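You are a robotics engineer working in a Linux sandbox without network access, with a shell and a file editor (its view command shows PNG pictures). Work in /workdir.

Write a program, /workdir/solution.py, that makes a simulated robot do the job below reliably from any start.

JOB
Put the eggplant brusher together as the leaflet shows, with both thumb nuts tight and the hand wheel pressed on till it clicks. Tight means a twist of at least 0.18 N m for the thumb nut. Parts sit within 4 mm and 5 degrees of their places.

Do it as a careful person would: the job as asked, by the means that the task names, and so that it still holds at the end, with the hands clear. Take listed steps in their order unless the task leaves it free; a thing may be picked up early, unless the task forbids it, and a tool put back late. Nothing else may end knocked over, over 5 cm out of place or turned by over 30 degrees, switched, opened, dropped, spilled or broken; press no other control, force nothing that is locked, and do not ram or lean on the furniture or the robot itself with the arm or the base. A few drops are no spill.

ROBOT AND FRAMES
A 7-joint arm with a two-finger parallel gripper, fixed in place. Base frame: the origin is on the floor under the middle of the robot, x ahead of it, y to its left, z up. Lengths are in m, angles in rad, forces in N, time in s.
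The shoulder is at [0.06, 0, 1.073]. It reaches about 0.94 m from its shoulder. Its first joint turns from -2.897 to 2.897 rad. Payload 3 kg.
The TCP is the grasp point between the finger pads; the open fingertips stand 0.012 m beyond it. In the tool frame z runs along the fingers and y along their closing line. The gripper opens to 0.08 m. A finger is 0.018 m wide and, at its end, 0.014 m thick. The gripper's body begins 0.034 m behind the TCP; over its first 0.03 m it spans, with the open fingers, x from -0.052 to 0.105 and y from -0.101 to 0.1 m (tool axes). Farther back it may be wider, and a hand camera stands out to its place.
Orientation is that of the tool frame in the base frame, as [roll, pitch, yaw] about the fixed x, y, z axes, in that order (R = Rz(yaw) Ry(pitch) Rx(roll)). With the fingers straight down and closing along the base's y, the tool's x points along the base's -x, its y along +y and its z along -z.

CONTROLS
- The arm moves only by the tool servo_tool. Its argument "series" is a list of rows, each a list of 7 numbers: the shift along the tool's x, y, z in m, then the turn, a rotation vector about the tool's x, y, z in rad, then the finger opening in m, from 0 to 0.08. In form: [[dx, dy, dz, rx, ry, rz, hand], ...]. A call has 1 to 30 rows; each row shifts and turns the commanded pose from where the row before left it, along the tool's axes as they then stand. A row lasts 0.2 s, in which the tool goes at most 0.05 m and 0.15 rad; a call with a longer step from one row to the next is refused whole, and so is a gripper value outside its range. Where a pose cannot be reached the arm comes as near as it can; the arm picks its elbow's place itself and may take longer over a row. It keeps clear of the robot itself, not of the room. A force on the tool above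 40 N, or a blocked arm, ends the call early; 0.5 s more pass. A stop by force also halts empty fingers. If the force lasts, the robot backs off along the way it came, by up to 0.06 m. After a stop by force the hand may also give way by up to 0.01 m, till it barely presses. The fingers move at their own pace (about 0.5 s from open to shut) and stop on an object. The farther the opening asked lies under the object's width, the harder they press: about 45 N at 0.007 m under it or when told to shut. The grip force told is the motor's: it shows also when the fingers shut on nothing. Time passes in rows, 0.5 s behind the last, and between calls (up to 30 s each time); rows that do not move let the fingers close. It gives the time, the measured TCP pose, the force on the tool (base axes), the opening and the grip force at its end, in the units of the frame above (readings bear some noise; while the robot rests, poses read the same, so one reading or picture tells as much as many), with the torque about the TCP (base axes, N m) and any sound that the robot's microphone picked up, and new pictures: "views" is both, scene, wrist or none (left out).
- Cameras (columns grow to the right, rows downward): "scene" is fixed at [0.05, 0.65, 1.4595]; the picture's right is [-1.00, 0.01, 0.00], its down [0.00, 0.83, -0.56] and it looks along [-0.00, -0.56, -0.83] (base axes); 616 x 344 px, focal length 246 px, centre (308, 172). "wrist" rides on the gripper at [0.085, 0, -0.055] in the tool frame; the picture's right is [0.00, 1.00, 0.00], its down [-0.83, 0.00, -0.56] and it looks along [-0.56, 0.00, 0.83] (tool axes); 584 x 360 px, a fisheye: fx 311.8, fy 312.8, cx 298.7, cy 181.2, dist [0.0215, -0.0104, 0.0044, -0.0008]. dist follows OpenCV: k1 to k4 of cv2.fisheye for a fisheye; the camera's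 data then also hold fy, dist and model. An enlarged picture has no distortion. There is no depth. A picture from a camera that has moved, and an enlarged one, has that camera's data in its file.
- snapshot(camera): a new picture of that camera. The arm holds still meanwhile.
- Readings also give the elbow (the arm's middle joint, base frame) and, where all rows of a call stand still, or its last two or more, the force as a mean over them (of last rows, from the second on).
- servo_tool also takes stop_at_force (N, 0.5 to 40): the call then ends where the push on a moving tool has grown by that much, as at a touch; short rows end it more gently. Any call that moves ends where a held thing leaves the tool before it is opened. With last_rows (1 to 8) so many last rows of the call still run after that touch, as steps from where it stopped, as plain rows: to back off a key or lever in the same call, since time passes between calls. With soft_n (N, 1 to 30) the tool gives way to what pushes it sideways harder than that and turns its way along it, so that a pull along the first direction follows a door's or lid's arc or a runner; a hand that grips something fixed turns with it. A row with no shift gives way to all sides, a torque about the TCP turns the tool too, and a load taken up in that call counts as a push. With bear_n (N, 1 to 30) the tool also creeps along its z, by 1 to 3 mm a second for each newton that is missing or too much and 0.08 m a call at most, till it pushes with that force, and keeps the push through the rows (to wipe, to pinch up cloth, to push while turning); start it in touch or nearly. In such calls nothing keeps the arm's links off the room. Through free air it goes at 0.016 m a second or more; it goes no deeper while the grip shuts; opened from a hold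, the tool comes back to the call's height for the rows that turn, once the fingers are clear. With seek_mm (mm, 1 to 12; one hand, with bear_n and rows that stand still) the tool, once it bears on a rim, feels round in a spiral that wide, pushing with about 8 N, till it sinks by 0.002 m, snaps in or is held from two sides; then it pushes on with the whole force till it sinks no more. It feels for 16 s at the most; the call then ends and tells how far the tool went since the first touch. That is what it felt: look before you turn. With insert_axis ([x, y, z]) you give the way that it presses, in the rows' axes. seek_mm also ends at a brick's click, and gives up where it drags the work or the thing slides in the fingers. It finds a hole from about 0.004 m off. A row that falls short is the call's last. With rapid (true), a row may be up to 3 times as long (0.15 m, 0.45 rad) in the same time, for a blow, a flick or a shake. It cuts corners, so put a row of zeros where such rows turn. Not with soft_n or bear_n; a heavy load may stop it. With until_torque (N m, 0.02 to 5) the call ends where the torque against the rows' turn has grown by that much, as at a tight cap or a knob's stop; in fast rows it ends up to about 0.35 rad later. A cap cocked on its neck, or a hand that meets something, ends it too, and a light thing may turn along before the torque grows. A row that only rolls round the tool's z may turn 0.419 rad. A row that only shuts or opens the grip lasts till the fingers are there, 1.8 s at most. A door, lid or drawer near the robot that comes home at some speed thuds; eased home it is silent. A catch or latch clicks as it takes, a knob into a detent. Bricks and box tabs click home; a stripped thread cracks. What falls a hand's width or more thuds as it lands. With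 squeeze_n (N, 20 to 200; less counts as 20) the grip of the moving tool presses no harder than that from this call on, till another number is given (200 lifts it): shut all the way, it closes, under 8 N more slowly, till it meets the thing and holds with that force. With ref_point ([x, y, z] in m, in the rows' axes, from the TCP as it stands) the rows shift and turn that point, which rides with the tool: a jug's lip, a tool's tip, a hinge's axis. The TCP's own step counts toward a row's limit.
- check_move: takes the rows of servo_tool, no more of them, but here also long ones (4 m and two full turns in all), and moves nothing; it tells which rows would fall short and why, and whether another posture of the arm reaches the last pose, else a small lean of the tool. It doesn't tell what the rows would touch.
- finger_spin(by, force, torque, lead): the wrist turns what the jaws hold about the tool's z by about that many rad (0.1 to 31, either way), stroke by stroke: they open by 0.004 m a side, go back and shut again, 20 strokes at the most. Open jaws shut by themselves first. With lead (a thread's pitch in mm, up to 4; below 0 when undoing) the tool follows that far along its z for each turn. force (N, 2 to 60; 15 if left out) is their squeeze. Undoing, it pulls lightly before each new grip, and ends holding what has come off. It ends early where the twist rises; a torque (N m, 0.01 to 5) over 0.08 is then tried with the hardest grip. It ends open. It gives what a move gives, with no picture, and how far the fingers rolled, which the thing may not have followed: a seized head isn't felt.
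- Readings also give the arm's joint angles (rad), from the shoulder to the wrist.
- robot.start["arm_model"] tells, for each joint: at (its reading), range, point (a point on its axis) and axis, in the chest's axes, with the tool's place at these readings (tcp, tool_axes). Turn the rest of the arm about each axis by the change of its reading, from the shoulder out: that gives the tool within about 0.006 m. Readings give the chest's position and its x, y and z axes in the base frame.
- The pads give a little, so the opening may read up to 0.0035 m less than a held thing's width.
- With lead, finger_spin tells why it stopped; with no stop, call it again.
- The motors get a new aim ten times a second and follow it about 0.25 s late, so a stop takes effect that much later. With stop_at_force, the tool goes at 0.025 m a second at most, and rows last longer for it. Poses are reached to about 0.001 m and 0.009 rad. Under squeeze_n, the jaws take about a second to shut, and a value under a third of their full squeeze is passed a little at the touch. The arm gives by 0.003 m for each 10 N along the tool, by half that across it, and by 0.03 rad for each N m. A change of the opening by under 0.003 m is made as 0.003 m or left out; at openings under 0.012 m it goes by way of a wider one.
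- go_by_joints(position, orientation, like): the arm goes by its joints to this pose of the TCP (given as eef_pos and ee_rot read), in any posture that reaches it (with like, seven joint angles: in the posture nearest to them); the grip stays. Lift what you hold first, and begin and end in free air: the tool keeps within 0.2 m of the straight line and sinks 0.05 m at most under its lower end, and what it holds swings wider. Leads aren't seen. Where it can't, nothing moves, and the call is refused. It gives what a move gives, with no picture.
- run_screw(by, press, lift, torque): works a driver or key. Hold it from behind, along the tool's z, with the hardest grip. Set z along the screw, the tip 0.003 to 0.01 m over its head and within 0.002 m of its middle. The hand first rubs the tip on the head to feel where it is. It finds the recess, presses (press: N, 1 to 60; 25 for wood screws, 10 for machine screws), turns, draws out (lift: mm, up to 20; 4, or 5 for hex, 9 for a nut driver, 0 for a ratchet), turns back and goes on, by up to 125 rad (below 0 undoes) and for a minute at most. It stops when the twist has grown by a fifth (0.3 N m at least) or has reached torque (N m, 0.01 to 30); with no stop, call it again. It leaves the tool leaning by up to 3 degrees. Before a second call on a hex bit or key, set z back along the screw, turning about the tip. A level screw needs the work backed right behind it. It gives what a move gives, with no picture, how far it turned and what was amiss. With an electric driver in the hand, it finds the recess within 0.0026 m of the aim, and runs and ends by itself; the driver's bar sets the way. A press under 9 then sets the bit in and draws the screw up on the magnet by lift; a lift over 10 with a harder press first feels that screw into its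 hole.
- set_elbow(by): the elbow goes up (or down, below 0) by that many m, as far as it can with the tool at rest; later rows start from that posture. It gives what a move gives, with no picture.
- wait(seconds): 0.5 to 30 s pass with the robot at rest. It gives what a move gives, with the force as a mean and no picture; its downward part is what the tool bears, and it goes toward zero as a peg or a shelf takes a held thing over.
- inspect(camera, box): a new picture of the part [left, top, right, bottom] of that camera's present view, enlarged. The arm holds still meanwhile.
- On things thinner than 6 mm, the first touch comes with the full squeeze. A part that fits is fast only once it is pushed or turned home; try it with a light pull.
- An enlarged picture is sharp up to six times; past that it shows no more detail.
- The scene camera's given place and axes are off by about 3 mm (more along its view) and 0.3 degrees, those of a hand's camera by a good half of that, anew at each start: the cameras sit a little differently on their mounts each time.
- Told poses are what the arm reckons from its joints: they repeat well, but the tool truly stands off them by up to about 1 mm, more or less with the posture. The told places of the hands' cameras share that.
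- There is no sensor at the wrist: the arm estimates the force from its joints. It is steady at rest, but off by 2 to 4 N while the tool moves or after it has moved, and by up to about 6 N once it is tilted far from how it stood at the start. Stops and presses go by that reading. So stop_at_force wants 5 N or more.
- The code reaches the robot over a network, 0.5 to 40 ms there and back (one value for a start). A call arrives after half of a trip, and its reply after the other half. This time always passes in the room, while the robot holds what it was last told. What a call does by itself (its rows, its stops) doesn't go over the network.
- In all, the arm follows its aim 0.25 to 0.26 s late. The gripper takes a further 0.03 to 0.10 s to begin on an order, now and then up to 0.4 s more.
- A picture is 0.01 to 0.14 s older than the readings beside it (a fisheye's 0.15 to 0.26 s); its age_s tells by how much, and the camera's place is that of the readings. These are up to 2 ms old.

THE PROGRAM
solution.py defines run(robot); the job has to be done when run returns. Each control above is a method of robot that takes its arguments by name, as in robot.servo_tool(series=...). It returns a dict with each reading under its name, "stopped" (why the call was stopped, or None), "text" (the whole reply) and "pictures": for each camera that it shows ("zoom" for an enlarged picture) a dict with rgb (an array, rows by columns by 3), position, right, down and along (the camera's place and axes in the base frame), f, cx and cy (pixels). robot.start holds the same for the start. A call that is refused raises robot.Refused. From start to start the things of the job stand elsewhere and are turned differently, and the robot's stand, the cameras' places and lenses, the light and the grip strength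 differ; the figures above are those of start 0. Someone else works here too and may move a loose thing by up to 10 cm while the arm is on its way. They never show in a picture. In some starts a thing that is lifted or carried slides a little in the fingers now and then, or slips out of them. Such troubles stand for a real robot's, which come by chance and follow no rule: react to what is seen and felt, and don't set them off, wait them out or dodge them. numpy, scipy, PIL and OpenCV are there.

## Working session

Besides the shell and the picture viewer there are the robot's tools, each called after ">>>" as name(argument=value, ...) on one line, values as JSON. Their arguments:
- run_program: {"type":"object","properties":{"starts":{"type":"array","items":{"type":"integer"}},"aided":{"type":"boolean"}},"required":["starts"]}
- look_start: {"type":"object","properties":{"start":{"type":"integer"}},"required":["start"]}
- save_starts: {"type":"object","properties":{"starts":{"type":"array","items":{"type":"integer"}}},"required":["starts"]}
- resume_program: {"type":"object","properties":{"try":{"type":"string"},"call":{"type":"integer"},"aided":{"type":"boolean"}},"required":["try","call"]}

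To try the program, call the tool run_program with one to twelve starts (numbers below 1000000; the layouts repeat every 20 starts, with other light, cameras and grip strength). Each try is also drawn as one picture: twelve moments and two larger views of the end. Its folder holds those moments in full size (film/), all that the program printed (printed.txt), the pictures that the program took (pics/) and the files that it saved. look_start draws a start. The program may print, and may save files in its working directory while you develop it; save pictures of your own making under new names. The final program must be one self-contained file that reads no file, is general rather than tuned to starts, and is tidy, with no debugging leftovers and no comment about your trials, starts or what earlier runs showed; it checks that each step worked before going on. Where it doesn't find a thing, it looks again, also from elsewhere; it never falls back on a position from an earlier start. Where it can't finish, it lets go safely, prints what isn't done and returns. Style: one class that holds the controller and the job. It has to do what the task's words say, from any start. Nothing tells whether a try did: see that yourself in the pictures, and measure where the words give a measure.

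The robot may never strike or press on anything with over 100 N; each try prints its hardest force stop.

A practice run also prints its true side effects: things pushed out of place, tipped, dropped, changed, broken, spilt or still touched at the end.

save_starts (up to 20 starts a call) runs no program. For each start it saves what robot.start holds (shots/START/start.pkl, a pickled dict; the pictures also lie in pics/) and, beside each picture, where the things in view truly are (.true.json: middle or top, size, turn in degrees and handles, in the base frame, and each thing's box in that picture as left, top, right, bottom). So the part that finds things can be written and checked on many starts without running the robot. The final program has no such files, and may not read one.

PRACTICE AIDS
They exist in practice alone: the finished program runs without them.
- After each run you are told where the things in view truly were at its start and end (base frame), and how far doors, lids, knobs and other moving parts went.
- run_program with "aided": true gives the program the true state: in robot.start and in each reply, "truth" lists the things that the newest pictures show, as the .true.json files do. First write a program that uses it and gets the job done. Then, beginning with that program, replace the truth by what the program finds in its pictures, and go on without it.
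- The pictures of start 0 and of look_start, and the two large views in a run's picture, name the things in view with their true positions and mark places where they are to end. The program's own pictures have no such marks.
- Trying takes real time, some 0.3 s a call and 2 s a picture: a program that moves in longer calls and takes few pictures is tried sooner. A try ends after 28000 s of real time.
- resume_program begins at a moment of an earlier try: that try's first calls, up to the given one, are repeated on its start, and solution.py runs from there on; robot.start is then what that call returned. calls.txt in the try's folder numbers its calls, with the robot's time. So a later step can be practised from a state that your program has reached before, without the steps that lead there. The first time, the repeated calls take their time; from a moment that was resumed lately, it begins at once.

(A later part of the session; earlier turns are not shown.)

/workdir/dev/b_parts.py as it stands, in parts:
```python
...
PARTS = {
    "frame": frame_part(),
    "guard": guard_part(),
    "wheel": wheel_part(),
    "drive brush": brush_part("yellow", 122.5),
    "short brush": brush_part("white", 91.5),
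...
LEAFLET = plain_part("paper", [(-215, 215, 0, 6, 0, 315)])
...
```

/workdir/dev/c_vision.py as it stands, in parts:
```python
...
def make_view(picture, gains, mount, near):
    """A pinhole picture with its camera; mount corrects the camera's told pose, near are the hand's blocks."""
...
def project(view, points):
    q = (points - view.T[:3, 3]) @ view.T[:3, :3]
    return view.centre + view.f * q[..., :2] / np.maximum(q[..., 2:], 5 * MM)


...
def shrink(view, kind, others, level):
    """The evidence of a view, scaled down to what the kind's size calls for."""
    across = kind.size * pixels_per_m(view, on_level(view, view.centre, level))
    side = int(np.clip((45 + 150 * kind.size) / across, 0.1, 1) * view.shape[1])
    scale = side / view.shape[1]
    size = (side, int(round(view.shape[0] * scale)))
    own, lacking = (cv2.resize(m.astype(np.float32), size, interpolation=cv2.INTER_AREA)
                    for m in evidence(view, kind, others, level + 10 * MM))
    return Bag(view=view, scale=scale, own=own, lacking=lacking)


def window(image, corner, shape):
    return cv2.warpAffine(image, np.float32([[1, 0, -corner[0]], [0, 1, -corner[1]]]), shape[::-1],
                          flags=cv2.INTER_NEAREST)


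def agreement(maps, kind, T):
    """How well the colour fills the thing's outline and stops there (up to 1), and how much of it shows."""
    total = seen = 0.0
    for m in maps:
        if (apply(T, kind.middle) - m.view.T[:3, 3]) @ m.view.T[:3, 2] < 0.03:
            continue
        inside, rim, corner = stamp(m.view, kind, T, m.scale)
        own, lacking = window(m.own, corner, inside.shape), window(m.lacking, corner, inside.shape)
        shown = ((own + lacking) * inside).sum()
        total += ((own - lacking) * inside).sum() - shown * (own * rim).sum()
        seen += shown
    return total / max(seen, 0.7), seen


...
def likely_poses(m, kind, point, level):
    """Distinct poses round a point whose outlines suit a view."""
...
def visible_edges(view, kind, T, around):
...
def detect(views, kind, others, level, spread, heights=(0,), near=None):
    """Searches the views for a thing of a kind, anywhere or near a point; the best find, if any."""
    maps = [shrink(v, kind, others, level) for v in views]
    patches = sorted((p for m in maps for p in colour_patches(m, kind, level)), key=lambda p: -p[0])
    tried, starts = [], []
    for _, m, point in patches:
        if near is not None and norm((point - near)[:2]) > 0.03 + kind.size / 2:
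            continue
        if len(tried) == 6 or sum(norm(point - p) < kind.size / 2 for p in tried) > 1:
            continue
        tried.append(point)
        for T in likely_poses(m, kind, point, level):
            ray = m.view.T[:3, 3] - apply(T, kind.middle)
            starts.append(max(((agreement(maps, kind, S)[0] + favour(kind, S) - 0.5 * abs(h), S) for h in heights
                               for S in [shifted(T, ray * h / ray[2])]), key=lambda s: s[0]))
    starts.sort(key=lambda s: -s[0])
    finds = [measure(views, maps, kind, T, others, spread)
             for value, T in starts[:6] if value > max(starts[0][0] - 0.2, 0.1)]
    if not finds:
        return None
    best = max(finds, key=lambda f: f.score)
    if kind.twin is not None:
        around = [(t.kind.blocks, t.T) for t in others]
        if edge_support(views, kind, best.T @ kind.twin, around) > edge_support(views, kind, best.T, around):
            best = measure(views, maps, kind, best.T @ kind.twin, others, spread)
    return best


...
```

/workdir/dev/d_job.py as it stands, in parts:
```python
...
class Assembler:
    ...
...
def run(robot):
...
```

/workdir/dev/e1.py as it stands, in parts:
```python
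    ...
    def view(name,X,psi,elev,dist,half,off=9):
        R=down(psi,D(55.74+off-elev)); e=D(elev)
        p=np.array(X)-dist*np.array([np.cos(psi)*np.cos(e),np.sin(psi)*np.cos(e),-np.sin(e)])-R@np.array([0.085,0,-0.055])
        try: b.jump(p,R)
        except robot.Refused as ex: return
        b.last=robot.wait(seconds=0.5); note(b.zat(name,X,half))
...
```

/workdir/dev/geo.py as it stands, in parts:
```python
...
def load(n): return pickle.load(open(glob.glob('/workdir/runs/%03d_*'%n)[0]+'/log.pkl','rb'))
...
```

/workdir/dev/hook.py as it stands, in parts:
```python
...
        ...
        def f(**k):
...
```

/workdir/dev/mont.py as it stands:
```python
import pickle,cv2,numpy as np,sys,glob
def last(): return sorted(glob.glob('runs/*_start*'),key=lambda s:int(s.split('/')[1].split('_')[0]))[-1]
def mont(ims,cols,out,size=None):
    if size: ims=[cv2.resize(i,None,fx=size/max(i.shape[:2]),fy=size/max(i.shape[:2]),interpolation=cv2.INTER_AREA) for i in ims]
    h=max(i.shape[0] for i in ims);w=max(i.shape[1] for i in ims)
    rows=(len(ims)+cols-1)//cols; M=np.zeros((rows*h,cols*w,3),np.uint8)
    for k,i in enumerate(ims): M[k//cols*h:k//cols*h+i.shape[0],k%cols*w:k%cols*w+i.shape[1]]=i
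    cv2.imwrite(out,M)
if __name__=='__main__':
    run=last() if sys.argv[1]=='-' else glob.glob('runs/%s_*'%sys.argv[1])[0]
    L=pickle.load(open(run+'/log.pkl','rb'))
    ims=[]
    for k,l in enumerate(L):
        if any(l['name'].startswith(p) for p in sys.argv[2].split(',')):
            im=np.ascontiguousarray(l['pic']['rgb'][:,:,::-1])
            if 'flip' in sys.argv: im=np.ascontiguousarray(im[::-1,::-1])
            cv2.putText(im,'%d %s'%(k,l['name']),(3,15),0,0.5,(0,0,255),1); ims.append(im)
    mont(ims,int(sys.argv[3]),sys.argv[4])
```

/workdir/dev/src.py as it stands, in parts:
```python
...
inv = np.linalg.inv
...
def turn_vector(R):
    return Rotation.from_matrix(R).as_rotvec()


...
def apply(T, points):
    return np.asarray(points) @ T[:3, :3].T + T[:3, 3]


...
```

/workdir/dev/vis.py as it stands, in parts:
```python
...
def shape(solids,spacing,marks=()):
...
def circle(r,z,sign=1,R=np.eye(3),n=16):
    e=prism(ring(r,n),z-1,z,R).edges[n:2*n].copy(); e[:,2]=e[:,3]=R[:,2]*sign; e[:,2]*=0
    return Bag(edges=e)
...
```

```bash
                row = np.round(np.r_[change[:3, 3], turn_vector(change[:3, :3])], 4)
                self.aim = self.aim @ pose(row[:3], turn(row[3:]))
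                rows.append(row.tolist() + [self.opening])
            stopped = self.call("servo_tool", series=rows, **options)
            if stopped and "row's line" in stopped:
                share = (self.tool[:3, 3] - start[:3, 3]) @ way / max(way @ way, 1e-9)
                self.aim = pose(start[:3, 3] + share * way, start[:3, :3] @ turn(np.clip(share, 0, 1) * swing))
            elif stopped or "bear_n" in options:
                self.aim = self.tool
            if stopped:
                return False
        return True

    def move(self, target, **options):
        if not self.glide(target, **options):
            raise Setback("the hand was stopped on its way")
        if norm(self.tool[:3, 3] - target[:3, 3]) > 0.012:
            self.aim = self.tool
            raise Setback("the hand fell short of its aim")

    def creep(self, target):
        """A move close to things, which ends at a touch."""
        self.move(target, step=0.005, stop_at_force=9)

    def settle(self):
        """Lets the arm come to rest in free air; if it stands off its aim, the next move makes up for that."""
        self.call("wait", seconds=0.5)
        if norm(self.tool[:3, 3] - self.aim[:3, 3]) > 0.8 * MM:
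            self.aim = pose(self.tool[:3, 3], self.aim[:3, :3])
        if norm(turn_vector(self.tool[:3, :3].T @ self.aim[:3, :3])) > 0.012:
            self.aim = pose(self.aim[:3, 3], self.tool[:3, :3])

    def set_opening(self, opening):
        self.opening = float(np.clip(opening, 0, 0.08))
        self.call("servo_tool", series=[[0, 0, 0, 0, 0, 0, self.opening]] * 2)

    def raised(self, poses):
        """The poses lifted till the hand and its load are at the travelling height."""
        body = [(hand(0.08), np.eye(4))] + ([(self.held.kind.blocks, self.hold.T)] if self.held else [])
        lowest = (poses[..., 2, :3] @ block_corners(gather(body)).reshape(-1, 3).T).min(-1) + poses[..., 2, 3]
        return shifted(poses, np.maximum(self.bench + TRAVEL - lowest, 0)[..., None] * UP)

    def rise(self):
        above = self.raised(self.aim)
        if above[2, 3] > self.aim[2, 3] + 0.003:
            self.move(above)

    def travel(self, target):
        """Up, across by the joints, and down to a pose."""
        self.rise()
        above = self.raised(target)
        joints, _ = self.postures(above[None])
        try:
            stopped = self.call("go_by_joints", position=above[:3, 3].tolist(), like=joints[0].tolist(),
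                                orientation=Rotation.from_matrix(above[:3, :3]).as_euler("xyz").tolist())
            self.aim = self.tool
        except self.robot.Refused:
            stopped = not self.glide(above)
        if stopped:
            raise Setback("the arm was stopped on its way across")
        if above[2, 3] > target[2, 3] + 0.002:
            self.move(target)

    def kinematics(self, joints):
        """Tool poses for rows of joint angles, with the joints' axes and points."""
        T = np.tile(pose(self.chest), (len(joints), 1, 1))
        axes, points = [], []
        for i in range(7):
            axis, point = unit(np.array(self.arm["axis"][i])), np.array(self.arm["point"][i])
            axes.append(T[:, :3, :3] @ axis)
            points.append(T[:, :3, :3] @ point + T[:, :3, 3])
            step = np.tile(np.eye(4), (len(joints), 1, 1))
            step[:, :3, :3] = turn((joints[:, i, None] - self.arm["at"][i]) * axis)
            step[:, :3, 3] = point - step[:, :3, :3] @ point
            T = T @ step
        return T @ pose(self.arm["tcp"], np.array(self.arm["tool_axes"]).T), np.stack(axes, 1), np.stack(points, 1)

    def postures(self, poses):
        """Joint angles with the elbow up for some poses, and which of the poses they reach."""
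        low, high = (np.array(self.arm["range"]) + (0.1, -0.1)).T
        low[3] = ELBOW_BEND
        wrist = poses[:, :3, 3] - 0.2 * poses[:, :3, 2] - self.shoulder
        joints = np.tile([0.0, 0.3, 0.0, 1.8, 0.0, 1.0, 0.0], (len(poses), 1))
        joints[:, 0] = np.arctan2(wrist[:, 1], wrist[:, 0])
        middle = (low[6] + high[6]) / 2
        heading = np.arctan2(-poses[:, 0, 1], poses[:, 1, 1])
        joints[:, 6] = (joints[:, 0] - heading - middle + np.pi) % (2 * np.pi) - np.pi + middle
        for _ in range(30):
            T, axes, points = self.kinematics(joints)
            error = np.c_[poses[:, :3, 3] - T[:, :3, 3], 0.3 * turn_vector(poses[:, :3, :3] @ T[:, :3, :3].swapaxes(1, 2))]
            J = np.concatenate([np.cross(axes, T[:, None, :3, 3] - points), 0.3 * axes], 2)
            pull = J @ error[..., None]
            stuck = (joints <= low) & (pull[..., 0] < 0) | (joints >= high) & (pull[..., 0] > 0)
            damping = np.array([1, 1, 100, 1, 1, 1, 1]) * 1e-4 + stuck
            step = np.linalg.solve(J @ J.swapaxes(1, 2) + damping[:, None] * np.eye(7), pull)[..., 0]
            joints = np.clip(joints + step / np.maximum(np.abs(step).max(1, keepdims=True) / 0.4, 1), low, high)
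        return joints, (norm(error, axis=1) < MM) & (points[:, 5, 2] > self.bench + 0.17)

    def reaches(self, *paths):
        """For stacks of poses of equal length: where all of them can be reached."""
        return self.postures(np.concatenate(paths))[1].reshape(len(paths), -1).all(0)

    # ------------------------------------------------------------ what stands where

    def others(self, *but):
        """The things whose places are known, with the seated ones where the frame now has them."""
        for thing in self.things:
            if thing.seat and self.frame.T is not None:
                thing.T = self.frame.T @ thing.home
        return [t for t in self.things + self.fixtures + [self.leaflet]
                if t.T is not None and t is not self.held and not any(t is b for b in but)]

    def obstacles(self, near, *but):
        """The bench and the blocks within the hand's sweep of a point."""
        around = gather([(blocks([(-2000, 2000, -2000, 2000, -100, 0)]), pose(self.bench * UP))]
                        + [(t.kind.blocks, t.T) for t in self.others(*but)])
        close = norm(around.centres - near, axis=1) - norm(around.halves, axis=1) < 0.25
        return Bag(centres=around.centres[close], halves=around.halves[close], axes=around.axes[close])

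    def picture(self, point, half):
        """An enlarged picture from where the hand is, reaching about half a width round a point."""
        self.settle()
        x, y, z = apply(inv(self.tool @ self.camera), point)
        pixel = self.lens["f"] * np.arctan2(np.hypot(x, y), z) * unit(np.array([x, y])) + (self.lens["cx"], self.lens["cy"])
        size = np.array(self.lens["rgb"].shape[1::-1])
        side = np.clip(self.lens["f"] * np.arctan2(half, norm([x, y, z])), 25, size[1] / 2)
        pixel = np.clip(pixel, side, size - side)
        reply = self.robot.inspect(camera="wrist", box=[int(v) for v in np.r_[pixel - side, pixel + side]])
        picture = reply["pictures"]["zoom"]
        if self.gains is None:
            self.gains = white_balance(picture["rgb"])
        if self.gains is None:
            return None
        view = make_view(picture, self.gains, self.mount, gather([(blocks(fingers(self.state["finger_gap"])), self.tool)]))
        self.mark_field(view)
        return view

    def mark_field(self, view):
        """Marks the part of a view where loose things can be: the bench before the leaflet."""
        if self.outline is not None:
            pixels = np.stack(np.meshgrid(np.arange(0, view.shape[1], 4), np.arange(0, view.shape[0], 4)), -1)
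            field = self.on_bench(on_level(view, pixels, self.bench + 0.01), -0.015)
            view.field = cv2.resize(np.uint8(field), view.shape[::-1]) > 0
        if self.leaflet.T is not None:
            view.field &= ~paint(view.shape, outlines(view, LEAFLET, self.leaflet.T))

    def on_bench(self, points, margin):
        sides = unit(np.roll(self.outline, -1, 0) - self.outline)
        inward = np.c_[-sides[:, 1], sides[:, 0]]
        return (points[..., :2] @ inward.T - (self.outline * inward).sum(1)).min(-1) > margin

    def viewpoints(self, points, distance, elevation, count, but=(), start=0):
        """Tool poses that see some points well and from different sides; start turns the first one (degrees)."""
        centre = points.mean(0)
        outward = np.degrees(np.arctan2(*(centre - self.shoulder)[1::-1]))
        options = np.array(list(product(range(-180, 180, 15), (0, 9, -9, 18, -18))), float)
        poses = []
        for heading, steeper in options:
            R = angles(z=outward + heading) @ angles(y=min(elevation + steeper, 88) + 90) @ angles(z=-90)
            poses.append(pose(centre - distance * R[:, 2], R @ angles(x=-5)) @ inv(self.camera))
        poses = np.array(poses)
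        around = self.obstacles(centre + 0.1 * UP, *but)
        fine = self.reaches(poses, self.raised(poses)) & (clearance(poses, hand(0.08), around) > 0.025)
        if not fine.any():
            return []
        options, poses = options[fine], poses[fine]
        hidden = [behind_blocks(around, points, (T @ self.camera)[:3, 3]).mean() for T in poses]
        cost = 150 * np.array(hidden) + np.abs(options[:, 1])
        apart = np.abs((options[:, 0] - start + 180) % 360 - 180)
        chosen = [np.argmin(cost + 0.2 * apart)]
        while len(chosen) < count:
            apart = np.abs((options[:, :1] - options[chosen, 0] + 180) % 360 - 180).min(1)
            chosen.append(np.argmin(cost + np.maximum(100 - apart, 0) + 0.1 * np.abs(options[:, 0])))
        return poses[sorted(set(chosen), key=lambda i: options[i, 0])]

    def look(self, points, half, distance, elevation, count=1, **choice):
        points = np.atleast_2d(points)
        views = []
        for T in self.viewpoints(points, distance, elevation, count, **choice):
            self.travel(T)
            views.append(self.picture(points.mean(0), half))
        return [v for v in views if v]

    def remeasure(self, thing, views, spread):
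        others = self.others(thing)
        maps = [shrink(v, thing.kind, others, thing.T[2, 3] - 0.02 * (thing.kind.axis == 0)) for v in views]
        return measure(views, maps, thing.kind, thing.T, others, spread)

    def search(self, thing, views, near=None, heights=np.arange(0, 0.021, 0.004)):
        """Looks for a thing in the views; it is then known, or not."""
        flat = thing.name in ("frame", "board", "packet")
        find = detect(views, thing.kind, self.others(thing), self.bench, LEVEL if flat else LOOSE,
                      (0,) if flat else heights, near)
        thing.T = find.T if find and find.score > FOUND else None
        return thing.T is not None

    def update(self, views, *but):
        """Checks the loose things that the views show; one that is not where it was is searched for."""
        gone = []
        for thing in self.things:
            if thing.T is None or thing.seat or any(thing is b for b in but):
                continue
            centre = apply(thing.T, thing.kind.middle)
            if not any(in_picture(v, project(v, centre), -thing.kind.size / 4 * pixels_per_m(v, centre)) for v in views):
                continue
            fit = self.remeasure(thing, views, (2, 2, 0.3, 0.1, 0.1, 1) if thing in (self.frame, self.board) else KNOWN)
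            if fit.seen > 0.4 and fit.score > FOUND:
                thing.T = fit.T
            elif fit.seen > 0.4:
                gone.append(thing)
        for thing in gone:
            thing.T = None
        return gone

    def find_frame(self):
        """Wide looks round the robot, till the frame shows."""
        facing = np.degrees(np.arctan2(*(self.tool[:3, 3] - self.shoulder)[1::-1]))
        for swing in (0, 40, -40, 80, -80, 120, -120):
            point = (self.shoulder + angles(z=facing + swing) @ (0.62, 0, 0)) * (1, 1, 0) + self.bench * UP
            views = self.look(point, 0.42, 0.62, 68)
            find = detect(views, self.frame.kind, [], self.bench, (20, 20, 20, 0.1, 0.1, 10))
            if find and find.score > FOUND and find.seen > 0.3:
                self.frame.T = find.T
                return views
        raise Setback("the frame is not in sight")

    def calibrate(self):
        """Measures the frame, the bench's height and the camera's mount together, from views all round and a touch."""
        kind = self.frame.kind
        views = self.look(apply(self.frame.T, kind.corners), 0.16, 0.36, 60, 4, but=[self.frame])
        find = detect(views, kind, [], self.frame.T[2, 3], (10, 10, 10, 0.1, 0.1, 10), np.arange(-0.06, 0.061, 0.006))
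        if not find or find.score < FOUND:
            self.frame.T = None
            raise Setback("the frame is not where it was")
        T = find.T
        for touched in (False, True):
            self.mount = np.eye(4)
            for view in views:
                view.T = view.told
            T, quality = fit_edges(views, kind, T, T, (5, 5, 0.01 if touched else 5, 0.01, 0.01, 2), [],
                                   (6, 4, 3, 2, 1.5, 1, 0.7, 0.5, 0.5), self.mount)
            self.frame.T, self.bench = T, T[2, 3]
            if quality < 0.5:
                raise Setback("the views of the frame disagree")
            if not touched:
                T = shifted(T, self.touch_wall() * UP)

    def touch_wall(self):
        """Feels for the top of a wall of the frame; how far above the seen place it is."""
        spots = np.array([self.frame.T @ drawn(x, y, 86, angles(z=z) @ DOWN)
                          for x, y, z in product((87, -87), (-52, 44), (0, 180))])
        spots = spots[self.reaches(spots, self.raised(spots))]
        spot = min(spots, key=lambda T: norm(T[:3, 3] - self.shoulder))
        self.set_opening(0)
        self.travel(shifted(spot, 0.04 * UP))
        self.creep(shifted(spot, 0.007 * UP))
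        touched = not self.glide(shifted(spot, -0.01 * UP), step=0.001, stop_at_force=6)
        above = self.tool[2, 3] - spot[2, 3]
        self.rise()
        self.set_opening(0.08)
        if not touched:
            raise Setback("the frame's wall was not felt")
        return above

    def survey(self, wanted=(), wider=False):
        """Overviews of the bench; finds whatever is not known, with more views while something wanted is missing."""
        self.set_opening(0.08)
        if self.frame.T is None:
            self.find_frame()
        centre = self.frame.T[:3, 3] * (1, 1, 0) + self.bench * UP
        out = unit((centre - self.shoulder) * (1, 1, 0))
        rounds = [[(-0.08, -0.2, 0), (-0.08, 0, 0), (-0.08, 0.22, 0)],
                  [(-0.05, -0.12, 90), (-0.05, 0.14, -90)],
                  [(-0.22, -0.3, 0), (-0.22, 0.35, 0), (0.05, -0.38, 0), (0.05, 0.42, 0)]]
        views = []
        for stops in rounds:
            for ahead, left, side in stops:
                views += self.look(centre + ahead * out + left * np.cross(UP, out), 0.25, 0.5, 74, start=side)
            self.chart(views)
            self.update(views)
            for thing in self.things:
                if thing.T is None and not thing.seat:
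                    if self.search(thing, views, heights=np.arange(0, 0.1 if thing.failures else 0.021, 0.004)):
                        self.take_note(thing, views)
            if all(t.T is not None for t in [self.frame, *wanted]):
                return views
        raise Setback("not found: " + ", ".join(t.name for t in [self.frame, *wanted] if t.T is None))

    def chart(self, views):
        """Adds what the views show of the bench top to its outline."""
        outline = bench_outline(views, self.bench)
        self.outline = outline if self.outline is None else cv2.convexHull(np.vstack([self.outline, outline]))[:, 0]
        for view in views:
            self.mark_field(view)

    def take_note(self, thing, views):
        """What a newly found thing tells about its surroundings."""
        if thing is self.board:
            if self.guard.T is not None and apply(inv(thing.T), self.guard.T[:3, 3])[1] < 0:
                thing.T = thing.T @ pose(R=angles(z=180))
            back = thing.T[:3, 1] * np.sign(thing.T[:3, 1] @ (thing.T[:3, 3] - self.shoulder))
            edge = find_leaflet(views, self.frame.T[:3, 3], back)
            if edge is not None:
                self.leaflet.T = edge @ pose(R=angles(x=-30))
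            for view in views:
                self.mark_field(view)
        elif thing.name == "short brush" and not self.fixtures:
            brushes = [t for t in self.things if t.name.endswith("brush") and t.T is not None]
            centre = np.mean([t.T[:3, 3] for t in brushes], 0) * (1, 1, 0) + self.bench * UP
            yaw = np.degrees(np.arctan2(thing.T[1, 0], thing.T[0, 0]))
            self.fixtures.append(Bag(name="roller rest", kind=ROLLER_REST, T=pose(centre, angles(z=yaw))))

    def locate(self, thing):
        """Measures a thing and its neighbours from two sides."""
        if thing.T is None:
            self.survey([thing])
        centre, kind = apply(thing.T, thing.kind.middle), thing.kind
        self.set_opening(0.08)
        views = self.look(apply(thing.T, kind.corners), kind.size / 2 + 0.06, 0.3, 56, 2, but=[thing], start=50)
        if self.update(views, thing):
            self.survey()
            raise Setback("something near has been moved")
        low = apply(thing.T, kind.corners)[:, 2].min() - self.bench
        if not self.search(thing, views, centre, np.arange(max(low - 0.03, 0), low + 0.02, 0.002)):
            raise Setback(f"the {thing.name} is not where it was")
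        return views

    # ------------------------------------------------------------ choosing grips

    def room(self, poses, openings, around, ways=(np.zeros(3),)):
        """The hand's clearance at poses, backed off from them along its fingers, and shifted by other ways."""
        result = np.zeros(len(poses))
        for opening in np.unique(openings):
            some = poses[openings == opening]
            path = [shifted(some, -back * some[:, :3, 2]) for back in (0.012, 0.025)] + [shifted(some, w) for w in ways]
            result[openings == opening] = clearance(np.concatenate(path), hand(opening), around).reshape(len(path), -1).min(0)
        return result

    def plan(self, thing, goals, entry, extra=0.0, at=None):
        """The best grip that takes a thing and sets it at one of the goals, which it enters from goal + entry."""
        kind, at = thing.kind, thing.T if at is None else at
        picks, puts = at @ kind.grips, goals[:, None] @ kind.grips
        cost = kind.costs + 0.6 * lean(picks) + 0.8 * lean(puts) + np.reshape(extra, (-1, 1))
        goal_index, grip_index = np.nonzero((lean(picks) < 62) & (lean(puts) < 62))
        order = np.argsort(cost[goal_index, grip_index], kind="stable")
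        here = gather([(self.obstacles(at[:3, 3], thing), np.eye(4)), (kind.blocks, at)])
        margins = np.array([0.006, 0.004, 0.0025])
        pick_cost, pick_margin = np.full(len(picks), np.nan), np.zeros(len(picks))
        best = None
        for first in range(0, len(order), 300):
            g, i = goal_index[order[first:first + 300]], grip_index[order[first:first + 300]]
            if best and best.cost <= cost[g[0], i[0]]:
                break
            new = np.unique(i[np.isnan(pick_cost[i])])
            if len(new):
                tight = np.array([crowding(self.room(picks[new], kind.widths[new] + 2 * m, here), 0.0007) for m in margins])
                pick_cost[new], pick_margin[new] = tight.min(0), margins[tight.argmin(0)]
                new = new[np.isfinite(pick_cost[new])]
            if len(new):
                pick_cost[new[~self.reaches(picks[new], self.raised(picks[new]))]] = np.inf
            total = cost[g, i] + pick_cost[i]
            g, i, total = (v[total < (best.cost if best else np.inf)] for v in (g, i, total))
            if not len(g):
                continue
            there = self.obstacles(goals[g, :3, 3].mean(0), thing) if np.ptp(goals[g, :3, 3], axis=0).max() < 0.02 \
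                else gather([(self.obstacles(p, thing), np.eye(4)) for p in np.unique(goals[g, :3, 3], axis=0)[:1]] + [(t.kind.blocks, t.T) for t in self.others(thing)])
            releases = np.array([0.004, 0.0018])
            tight = np.array([crowding(self.room(puts[g, i], kind.widths[i] + 2 * m, there, (0 * entry, entry)), -0.0008)
                              for m in releases]) * 0.5 + [[0], [3]]
            total = total + tight.min(0)
            fine = np.isfinite(total)
            if fine.any():
                ends = puts[g, i][fine]
                fine[fine] = self.reaches(ends, shifted(ends, entry), self.raised(ends))
            if fine.any():
                k = np.argmin(np.where(fine, total, np.inf))
                if not best or total[k] < best.cost:
                    best = Bag(cost=total[k], grip=kind.grips[i[k]], width=kind.widths[i[k]], goal=g[k],
                               margin=pick_margin[i[k]], release=releases[tight[:, k].argmin()])
        return best

    def plan_seat(self, thing, seat):
        goals = self.frame.T @ seat.poses
        return self.plan(thing, goals, self.frame.T[:3, :3] @ seat.way * -(seat.depth + 0.008), 6 * (1 - goals[:, 2, 2]))

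    # ------------------------------------------------------------ handling parts

    def pick(self, thing, plan):
        """Looks once more from just above, grips the thing and lifts it."""
        def backed(T):
            return shifted(T, -0.025 * T[:3, 2])

        self.set_opening(plan.width + 2 * plan.margin)
        self.travel(shifted(backed(thing.T @ plan.grip), 0.04 * UP))
        view = self.picture(apply(thing.T, thing.kind.middle), thing.kind.size / 2 + 0.02)
        fit = self.remeasure(thing, [view], (1, 1, 0.3, 0.3, 0.3, 0.7))
        if fit.seen > 0.3 and (fit.score < FOUND - 0.1 or norm(fit.T[:3, 3] - thing.T[:3, 3]) > 0.003):
            raise Setback(f"the {thing.name} has been moved")
        thing.T = fit.T
        grasp = thing.T @ plan.grip
        self.creep(backed(grasp))
        self.creep(grasp)
        self.set_opening(0)
        gap = self.state["finger_gap"]
        if not plan.width - 0.0045 < gap < plan.width + 0.003:
            self.set_opening(plan.width + 2 * plan.margin)
            raise Setback(f"the fingers missed the {thing.name}")
        miss = apply(inv(self.tool), grasp[:3, 3]) * (1, 0, 1)
        self.held, self.hold = thing, Bag(T=shifted(inv(plan.grip), miss), gap=gap, plan=plan)
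        self.move(shifted(self.aim, 0.03 * UP), step=0.005, stop_at_force=15)
        self.rise()
        self.check_hold()

    def check_hold(self):
        """Sees how the held thing sits in the fingers now."""
        thing, kind = self.held, self.held.kind
        view = self.picture(apply(self.tool @ self.hold.T, kind.middle), kind.size / 2 + 0.015)
        T = self.tool @ self.hold.T
        loose, quality = fit_edges([view], kind, T, self.tool, (4, 0.5, 4, 1, 8, 1), [])
        firm, firm_quality = fit_edges([view], kind, T, self.tool, (0.3, 0.3, 0.3, 0.4, 0.5, 0.4), [], (1.5, 1, 0.6))
        self.debug_hold(view, T, loose, quality, firm, firm_quality)
        self.hold.T = inv(self.tool) @ (loose if quality > firm_quality + 0.1 else firm)

    def sight_frame(self, point, half):
        """Measures the frame from where the hand now is, past what it holds."""
        view = self.picture(point, half)
        view.near = gather([(view.near, np.eye(4))] + ([(self.held.kind.blocks, self.tool @ self.hold.T)] if self.held else []))
        fit = self.remeasure(self.frame, [view], (2, 2, 0.3, 0.05, 0.05, 0.7))
        self.debug_frame(view, fit)
        if fit.quality < 0.35:
            raise Setback("the frame is not where it was")
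        self.frame.T = fit.T

    def let_go(self):
        thing, plan = self.held, self.hold.plan
        thing.T, self.held = self.tool @ self.hold.T, None
        self.set_opening(plan.width + 2 * plan.release)
        self.move(shifted(self.aim, -0.025 * self.aim[:3, 2]), step=0.005)
        self.rise()

    def insert(self, seat):
        """Brings the held thing over its seat and feeds it in; how far it stays short."""
        home = seat.poses[self.hold.plan.goal]

        def tool_at(out):
            return self.frame.T @ shifted(home, -out * seat.way) @ inv(self.hold.T)

        def short():
            return (home[:3, 3] - (inv(self.frame.T) @ self.tool @ self.hold.T)[:3, 3]) @ seat.way

        start = seat.depth + 0.008
        self.travel(self.raised(tool_at(start)))
        self.sight_frame(apply(self.frame.T, (0, 0, 0.05)), 0.15)
        self.move(shifted(tool_at(start), 0.05 * UP))
        self.creep(tool_at(start))
        self.sight_frame(apply(self.frame.T, home[:3, 3] * (0.7, 0.5, 0) + 0.06 * UP), 0.11)
        self.check_hold()
        self.creep(tool_at(start - 0.004))
        self.glide(tool_at(-0.003), step=0.002, stop_at_force=7)
        self.debug_note('insert short %.1f force %s' % (short() * 1000, self.state['force']))
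        return short()

    def assemble(self):
        wide = self.find_frame()
        self.calibrate()
        self.chart(wide)
        self.survey([t for t in self.things if t.name != "packet"])
        for seat in SEATS[:5]:
            loose = [t for t in self.things if t.kind is seat.kind and not t.seat]
            plans = [self.plan_seat(t, seat) for t in loose]
            thing = loose[int(np.argmin([p.cost if p else np.inf for p in plans]))]
            self.locate(thing)
            plan = self.plan_seat(thing, seat)
            self.pick(thing, plan)
            self.insert(seat)
            self.let_go()
            thing.seat, thing.home = seat, seat.poses[plan.goal]


def crowding(room, least):
    """The cost of passing things this closely."""
    return np.where(room > least, np.maximum(0.004 - room, 0) * 8000, np.inf)


def run(robot):
    Assembler(robot).assemble()
E
sed -i 's/^LEAFLET = .*/&\nROLLER_REST = plain_part("rest", [(-75, 75, -58, 58, 0, 13)])/' dev/b_parts.py
cat > dev/hook.py <<'E'

# ======== development hook ========
import time as _time, pickle as _pickle, traceback as _tb, os as _os
_LOG=open('log.txt','w'); _N=[0]; _T0=_time.process_time(); _VIEWS=[]; _TRUTH={}
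_NAME={'frame':'brusher frame','guard':'splash guard','wheel':'hand wheel','pan':'dirt pan','keeper':'bearing keeper','nut':'thumb nut','board':'fittings board','packet':'seed packet'}
def _log(*a): print(*a,file=_LOG,flush=True)
def _fmt(T): return '[%s | %s]'%(' '.join('%.1f'%v for v in T[:3,3]*1000),' '.join('%.1f'%v for v in np.degrees(turn_vector(T[:3,:3]))))
def _draw(view,items,tag):
    im=np.ascontiguousarray(view.rgb[:,:,::-1]).copy()
    for kind,T,col in items:
        for u in project(view,apply(T,kind.points[visible_edges(view,kind,T,[])])): cv2.circle(im,(int(u[0]*16),int(u[1]*16)),14,col,-1,cv2.LINE_AA,4)
    _N[0]+=1; cv2.putText(im,'%d %s'%(_N[0],tag),(3,15),0,0.55,(0,0,255),2); cv2.imwrite('d%03d_%s.jpg'%(_N[0],tag.replace(' ','_')),im)
def _err(t):
    c=apply(t.T,t.kind.middle); tr=[x for x in _TRUTH.get(_NAME.get(t.name,t.name),[])]
    if not tr: return ''
    x=min(tr,key=lambda x:norm(c-x['centre'])); return 'err %s'%np.round((c-x['centre'])*1000,1)
class _Robot:
    def __init__(s,r): s.r=r; s.start=r.start; s.Refused=r.Refused; s.n=0
    def __getattr__(s,name):
        def f(**k):
            s.n+=1
            try: rep=getattr(s.r,name)(**k)
            except s.r.Refused as e: _log('   #%d %s REFUSED %s'%(s.n,name,e)); raise
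            if rep.get('truth'):
                d={}
                for t in rep['truth']:
                    if 'size' in t: d.setdefault(t['name'],[]).append(t)
                _TRUTH.update(d)
            if rep.get('stopped') and 'as much as was asked' not in rep['stopped']: _log('   #%d %s STOP %s'%(s.n,name,rep['stopped']))
            extra=[l for l in rep.get('text','').split('\n') if l.split(':')[0] not in('clock','eef_pos','ee_rot','force','ft_torque','finger_gap','finger_force','joint angles','elbow','chest position','chest axes',"joints allow a turn about the tool's z of",'stops so far','mean force','') and not l.startswith('stopped')]
            if extra and name not in('inspect','snapshot'): _log('   #%d %s: %s'%(s.n,name,' / '.join(extra)[:400]))
            return rep
        return f
def _wrap(name,after=None):
    old=getattr(Assembler,name)
    def new(self,*a,**k):
        t=_time.process_time(); n=self.robot.n
        try: r=old(self,*a,**k)
        except Setback as e:
            _log('%s #%d-%d SETBACK %s'%(name,n,self.robot.n,e)); raise
        _log('%s #%d-%d %.1fs'%(name,n,self.robot.n,_time.process_time()-t),after(self,r,*a) if after else ''); return r
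    setattr(Assembler,name,new)
def _after_locate(s,views,t,*a):
    for v in views: _draw(v,[(x.kind,x.T,(255,0,255) if x is t else (255,255,0)) for x in s.others() if x.name not in('leaflet','roller rest')],'loc '+t.name)
    return '%s tilt %.1f z %.1f %s'%(t.name,np.degrees(np.arccos(t.T[2,2])),(t.T[2,3]-s.bench)*1000,_err(t))
def _after_survey(s,views,*a):
    for v in views: _draw(v,[(x.kind,x.T,(255,0,255)) for x in s.others()],'survey')
    return ' '.join('%s:%s'%(t.name[:3],'?' if t.T is None else _err(t)[4:]) for t in s.things if not t.seat)
def _after_plan(s,p,t,*a):
    return t.name+(' none' if not p else ' cost %.0f lean %.0f at %s margin %.1f/%.1f'%(p.cost,lean(t.T@p.grip),np.round(p.grip[:3,3]*1000),p.margin*1000,p.release*1000))
for _n,_f in dict(find_frame=None,calibrate=lambda s,r:'bench %.4f mount %s %s'%(s.bench,_fmt(s.mount),_err(s.frame)),survey=_after_survey,locate=_after_locate,plan_seat=_after_plan,pick=None,insert=None,set_aside=None,drag=None,tighten=None,press_on=None,confirm=lambda s,r,*a:r,recover=None).items():
    if hasattr(Assembler,_n): _wrap(_n,_f)
def _hold(s,view,T,loose,q,firm,qf):
    P=s.tool; _log('  hold gap %.1f loose %s q%.2f firm %s q%.2f'%(s.state['finger_gap']*1000,_fmt(inv(P)@loose@inv(T)@P),q,_fmt(inv(P)@firm@inv(T)@P),qf))
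    _draw(view,[(s.held.kind,T,(0,255,0)),(s.held.kind,loose,(255,0,255))],'hold '+s.held.name)
def _frame(s,view,fit):
    _log('  frame %s q%.2f f%.2f seen %.2f'%(_fmt(inv(s.frame.T)@fit.T),fit.quality,fit.filled,fit.seen)); _draw(view,[(s.frame.kind,fit.T,(255,0,255))],'frame')
Assembler.debug_hold=_hold; Assembler.debug_frame=_frame; Assembler.debug_note=lambda s,x:_log('  '+x)
_oldpic=Assembler.picture
def _pic(s,*a):
    v=_oldpic(s,*a)
    if v: _VIEWS.append(dict(n=s.robot.n,T=v.T,told=v.told,f=v.f,centre=v.centre,rgb=v.rgb,near=v.near,tool=s.tool,gains=s.gains,held=s.held and (s.held.name,s.hold.T),things=[(t.name,t.T) for t in s.others()],truth=dict(_TRUTH)))
    return v
Assembler.picture=_pic
def run(robot):
    a=Assembler(_Robot(robot))
    try: a.assemble()
    except Exception: _log(_tb.format_exc()); print(_tb.format_exc()[-300:])
    finally:
        _log('calls',a.robot.n,'cpu %.0f'%(_time.process_time()-_T0))
        if KEEP: _pickle.dump(_VIEWS,open('views.pkl','wb'))
KEEP=True
E
cat > mk.sh <<'E'
#!/bin/sh
cd /workdir; cat dev/a_geometry.py dev/b_parts.py dev/c_vision.py dev/d_job.py > dev/src.py
if [ "$1" = final ]; then cp dev/src.py solution.py; else cat dev/src.py dev/hook.py $1 > solution.py; fi
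python3 -m py_compile solution.py
E
chmod +x mk.sh; ./mk.sh; python3 - <<'E'
import pickle,numpy as np
exec(open('/workdir/dev/src.py').read())
class R: start=pickle.load(open('/workdir/shots/19/start.pkl','rb'))
a=Assembler(R); print(np.round(a.camera,3),a.shoulder,a.arm['range'])
P=a.viewpoints(np.array([[0.6,0,0.74]]),0.3,56,2); print(np.round(P,2)); print(np.round(a.postures(P)[0],2))
E
```

```text
[[ 0.002 -0.826 -0.564  0.085]
 [ 1.     0.002 -0.    -0.   ]
 [ 0.001 -0.564  0.826 -0.056]
 [ 0.     0.     0.     1.   ]] [0.06   0.     1.0728] [[-2.86234, 2.86234], [-1.72788, 1.72788], [-2.86234, 2.86234], [0.10472, 3.03687], [-2.86234, 2.86234], [-0.57596, 3.12414], [-3.64774, 2.07694]]
[[[ 0.43 -0.26  0.86  0.45]
  [-0.12 -0.97 -0.23  0.04]
  [ 0.89 -0.   -0.45  0.89]
  [ 0.    0.    0.    1.  ]]

 [[ 0.    1.    0.    0.6 ]
  [ 0.45 -0.    0.89 -0.16]
  [ 0.89 -0.   -0.45  0.89]
  [ 0.    0.    0.    1.  ]]]
[[ 0.24 -0.1   0.    2.92 -2.51  0.83 -0.21]
 [-0.57  0.66  0.    1.74  0.86  1.56  0.61]]
```

```bash
cd /workdir; sed -i 's/ + 90) @ angles(z=-90)/ + 90) @ angles(z=90)/; s/0.3, 56, 2/0.3, 61, 2/; s/0.16, 0.36, 60, 4/0.16, 0.36, 61, 4/' dev/d_job.py; ./mk.sh
cat > dev/show.py <<'E'
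import sys,glob,cv2; sys.path.insert(0,'/workdir/dev')
from mont import mont
# show.py run(e.g. 013_start19) first last cols size [tag]
d=glob.glob('/workdir/runs/%s*'%sys.argv[1])[0]; sel=sys.argv[2]
fs=sorted(glob.glob(d+'/d[0-9]*.jpg')); num=lambda f:int(f.split('/')[-1][1:4])
if sel[0].isdigit():
    want=[]
    for p in sel.split(','):
        a,*b=p.split('-'); want+=range(int(a),int((b or [a])[0])+1)
    fs=[f for f in fs if num(f) in want]
else: fs=[f for f in fs if sel in f]
mont([cv2.imread(f) for f in fs],int(sys.argv[3]),'/workdir/v/a.png',int(sys.argv[4])); print(len(fs))
E
```

```text
(no output)
```

>>> run_program(starts=[0], aided=true)

```text
start 0: the program ran to its end; ended at 79 s after 44 calls; force stops 0; side effects: none; picture: runs/013_start0/film.png
truly, at the start (base frame, m): brusher frame middle [0.619, 0.464, 0.791], turned -39.0 degrees; dirt pan middle [0.76, 0.333, 0.751], turned -47.0 degrees; drive brush middle [0.412, 0.652, 0.769], turned -38.0 degrees; short brush middle [0.456, 0.597, 0.769], turned -38.0 degrees; bearing keeper middle [0.379, 0.475, 0.75], turned -150.0 degrees; bearing keeper middle [0.446, 0.394, 0.758], turned 15.0 degrees; splash guard middle [0.579, 0.31, 0.79], turned -48.0 degrees; thumb nut middle [0.477, 0.246, 0.748], turned 149.0 degrees; thumb nut middle [0.543, 0.3, 0.756], turned -164.0 degrees; hand wheel middle [0.625, 0.207, 0.775], turned -138.0 degrees; fittings board middle [0.541, 0.306, 0.752], turned -48.0 degrees
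truly, at the end (base frame, m): brusher frame middle [0.619, 0.464, 0.791], turned -39.0 degrees; dirt pan middle [0.76, 0.333, 0.751], turned -47.0 degrees; drive brush middle [0.412, 0.652, 0.769], turned -38.0 degrees; short brush middle [0.456, 0.597, 0.769], turned -38.0 degrees; bearing keeper middle [0.379, 0.475, 0.75], turned -150.0 degrees; bearing keeper middle [0.446, 0.394, 0.758], turned 15.0 degrees; splash guard middle [0.579, 0.31, 0.79], turned -48.0 degrees; thumb nut middle [0.477, 0.246, 0.748], turned 149.0 degrees; thumb nut middle [0.543, 0.3, 0.756], turned -164.0 degrees; hand wheel middle [0.625, 0.207, 0.775], turned -138.0 degrees; brown mailer right front ear middle [0.1, 0.695, 0.741], turned to -0.0 degrees (shut 90.0, open 0.0); brown mailer front wall middle [0.031, 0.762, 0.741], turned to 0.0 degrees (shut 90.0, open 0.0); brown mailer right outer wall middle [0.164, 0.741, 0.741], turned to -0.0 degrees (shut 90.0, open 0.0); brown mailer right wall top middle [0.188, 0.717, 0.741], turned to -0.0 degrees (shut 90.0, open 0.0); brown mailer right inner wall middle [0.211, 0.694, 0.741], turned to -0.0 degrees (shut 90.0, open 0.0); brown mailer left front ear middle [-0.036, 0.831, 0.741], turned to -0.0 degrees (shut 90.0, open 0.0)
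truly, parts that move: brown mailer right inner wall turns from 90 (shut) to 0 (open) degrees: -0 at the start, -0 to -0 on the way, -0 at the end; brown mailer right wall top turns from 90 (shut) to 0 (open) degrees: -0 at the start, -0 to -0 on the way, -0 at the end; brown mailer right outer wall turns from 90 (shut) to 0 (open) degrees: -0 at the start, -0 to -0 on the way, -0 at the end; brown mailer right back ear turns from 90 (shut) to 0 (open) degrees: 0 at the start, 0 to 0 on the way, 0 at the end; brown mailer right front ear turns from 90 (shut) to 0 (open) degrees: -0 at the start, -0 to -0 on the way, -0 at the end; brown mailer front wall turns from 90 (shut) to 0 (open) degrees: 0 at the start, 0 to 0 on the way, 0 at the end; brown mailer left front ear turns from 90 (shut) to 0 (open) degrees: -0 at the start, -0 to -0 on the way, -0 at the end
in assemble
    self.pick(thing, plan)
    ~~~~~~~~~^^^^^^^^^^^^^
  File "solution.py", line 1248, in new
    try: r=old(self,*a,**k)
           ~~~^^^^^^^^^^^^^
  File "solution.py", line 1122, in pick
    raise Setback(f"the {thing.name} has been moved")
<run_path>.Setback: the pan has been moved
```

```bash
cd /workdir; d=$(ls -d runs/* | tail -1); echo $d; cut -c1-260 $d/log.txt
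```

```text
runs/013_start0
find_frame #0-3 0.5s 
calibrate #3-22 2.8s bench 0.7414 mount [0.8 -1.2 -2.4 | 0.2 -0.0 -0.1] err [-0.3  0.3  1.4]
survey #22-32 8.2s fra:[-0.4  0.   1.4] gua:[-0.7  1.2 -0. ] boa:[-0.9  0.3 -6.8] whe:[-0.1  0.5  0.9] dri:[ 0.8  2.9 -1.6] sho:[0.6 2.9 0.7] pan:[-603.6  149.7    1.2] kee:[-0.3  0.   0.9] kee:[-0.5  0.7  1.7] nut:[-0.7 -0.2  1.6] nut:[0.6 0.7 0.4] pac:[-0.8 
plan_seat #32-32 0.4s pan cost 8 lean 8 at [ 0. 44. 20.] margin 6.0/4.0
locate #32-39 0.5s pan tilt 6.8 z 24.1 err [-746.3  192.8   25.4]
plan_seat #39-39 0.4s pan cost 7 lean 7 at [ 0. 44. 20.] margin 6.0/4.0
pick #39-44 SETBACK the pan has been moved
Traceback (most recent call last):
  File "solution.py", line 1277, in run
    try: a.assemble()
         ~~~~~~~~~~^^
  File "solution.py", line 1198, in assemble
    self.pick(thing, plan)
    ~~~~~~~~~^^^^^^^^^^^^^
  File "solution.py", line 1248, in new
    try: r=old(self,*a,**k)
           ~~~^^^^^^^^^^^^^
  File "solution.py", line 1122, in pick
    raise Setback(f"the {thing.name} has been moved")
<run_path>.Setback: the pan has been moved

calls 44 cpu 13
```

```bash
cd /workdir; python3 dev/show.py 013 1-5 3 584; python3 - <<'E'
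import pickle,cv2,numpy as np
V=pickle.load(open('/workdir/runs/013_start0/views.pkl','rb')); im=cv2.imread('/workdir/v/a.png'); im[584:,1168:]=V[0]['rgb'][:,:,::-1]; cv2.imwrite('/workdir/v/a.png',im)
E
```

```text
5
```

View /workdir/v/a.png

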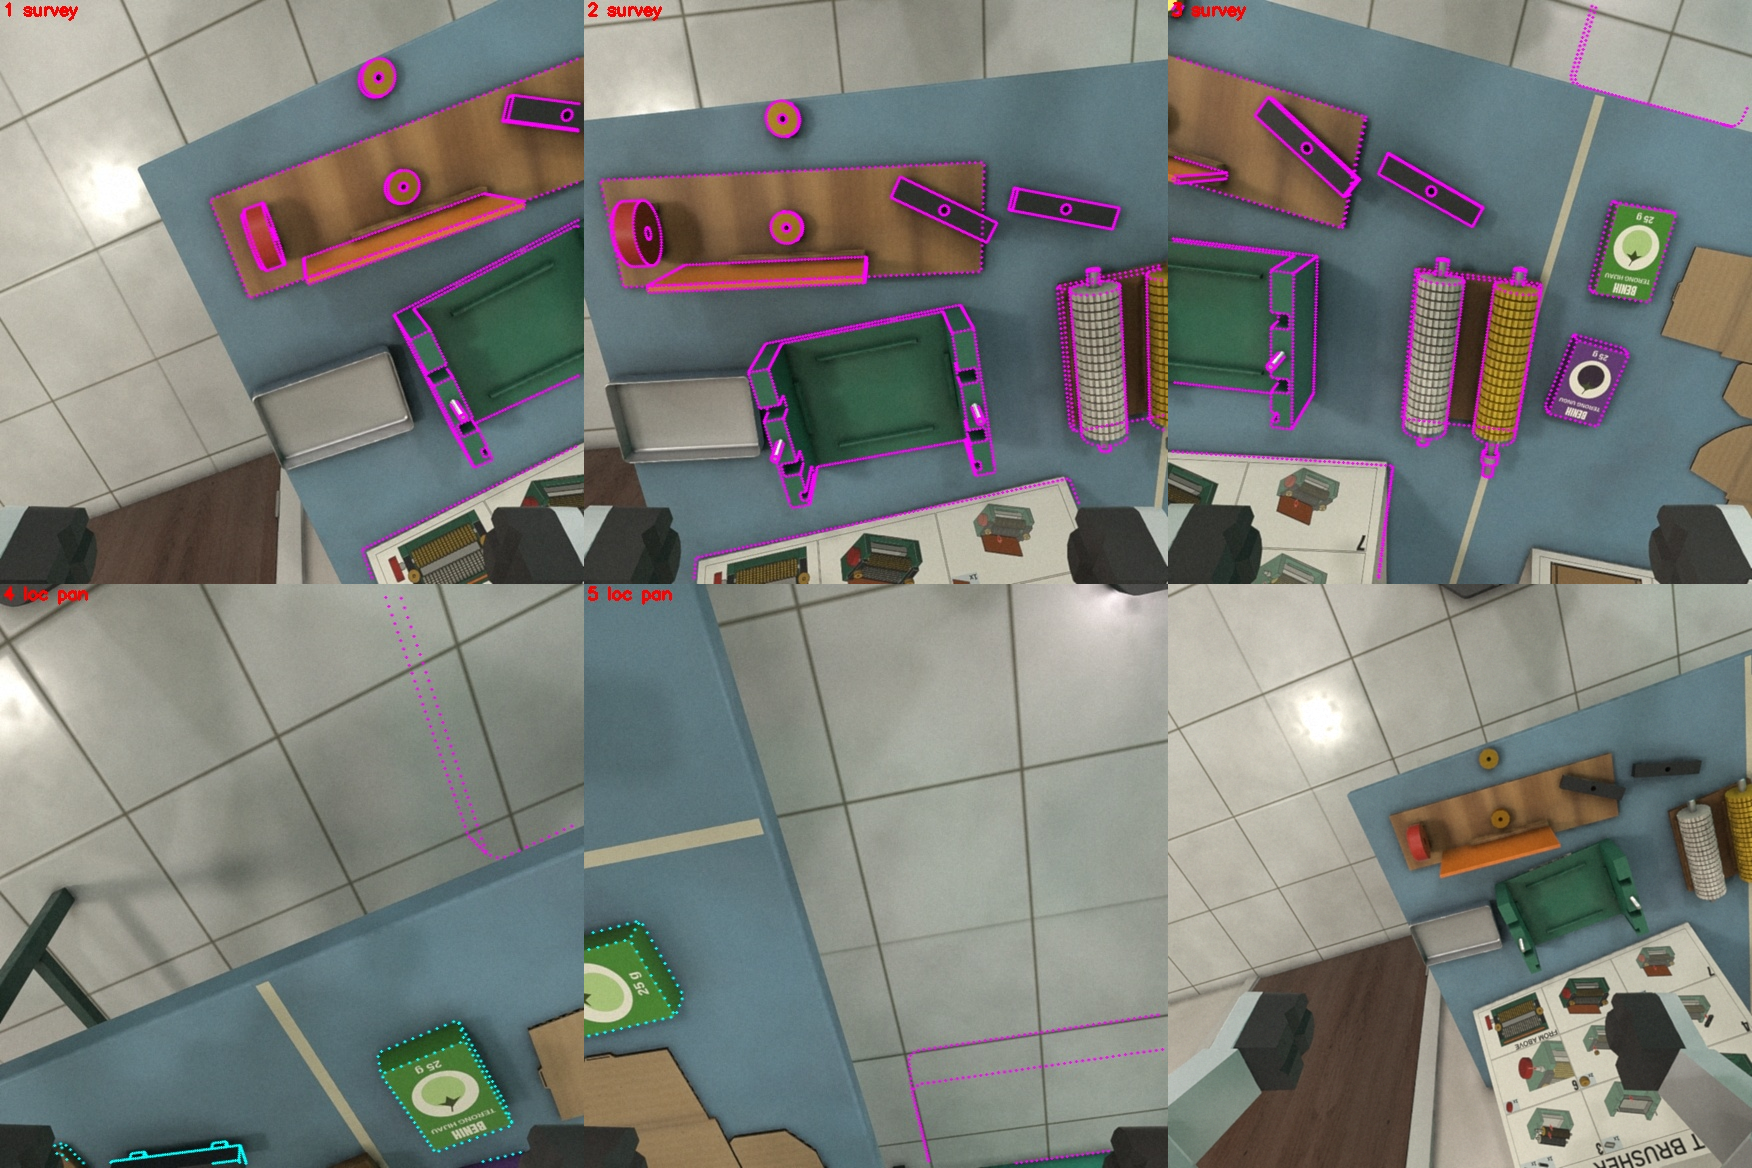

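```bash
cd /workdir; python3 - <<'E'
s=open('dev/c_vision.py').read()
s=s.replace('''        total += ((own - lacking) * inside).sum() - shown * (own * rim).sum()
''','''        spill = (own * rim).sum() / max((window(m.whole, corner, rim.shape) * rim).sum(), 0.05)
        total += ((own - lacking) * inside).sum() - shown * spill
''')
s=s.replace("own=own, lacking=lacking)","own=own, lacking=lacking, whole=np.ones_like(own))")
s=s.replace('''        for T in likely_poses(m, kind, point, level):
''','''        for T in likely_poses(m, kind, point, level):
            u, v = np.clip(project(m.view, apply(T, kind.middle)), 0, np.array(m.view.shape[::-1]) - 1).astype(int)
            if not m.view.field[v, u]:
                continue
''')
open('dev/c_vision.py','w').write(s)
s=open('dev/d_job.py').read()
s=s.replace("self.bench + 0.01), -0.015)","self.bench + 0.01), -0.01)")
open('dev/d_job.py','w').write(s)
E
cat > dev/off.py <<'E'
import pickle,glob,sys,os; sys.path.insert(0,'/workdir/dev')
exec(''.join(open('/workdir/dev/%s.py'%n).read() for n in('a_geometry','b_parts','c_vision','d_job')))
from mont import mont
def views(run):
    out=[]
    for d in pickle.load(open(glob.glob('/workdir/runs/%s*'%run)[0]+'/views.pkl','rb')):
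        t=d['told']; v=make_view(dict(rgb=d['rgb'],position=t[:3,3],right=t[:3,0],down=t[:3,1],along=t[:3,2],f=d['f'],cx=d['centre'][0]+.5,cy=d['centre'][1]+.5),d['gains'],inv(t)@d['T'],d['near']); v.d=d; out.append(v)
    return out
def things(v,*but): return [Bag(name=n,kind=PARTS.get(n) or (LEAFLET if n=='leaflet' else ROLLER_REST),T=T) for n,T in v.d['things'] if n not in but]
def fmt(T): return '[%s | %s]'%(' '.join('%.1f'%v for v in T[:3,3]*1000),' '.join('%.1f'%v for v in np.degrees(turn_vector(T[:3,:3]))))
def draw(view,items):
    im=np.ascontiguousarray(view.rgb[:,:,::-1]).copy()
    for kind,T,col in items:
        for u in project(view,apply(T,kind.points[visible_edges(view,kind,T,[])])): cv2.circle(im,(int(u[0]*16),int(u[1]*16)),12,col,-1,cv2.LINE_AA,4)
    return im
E
./mk.sh
```

```text
(no output)
```

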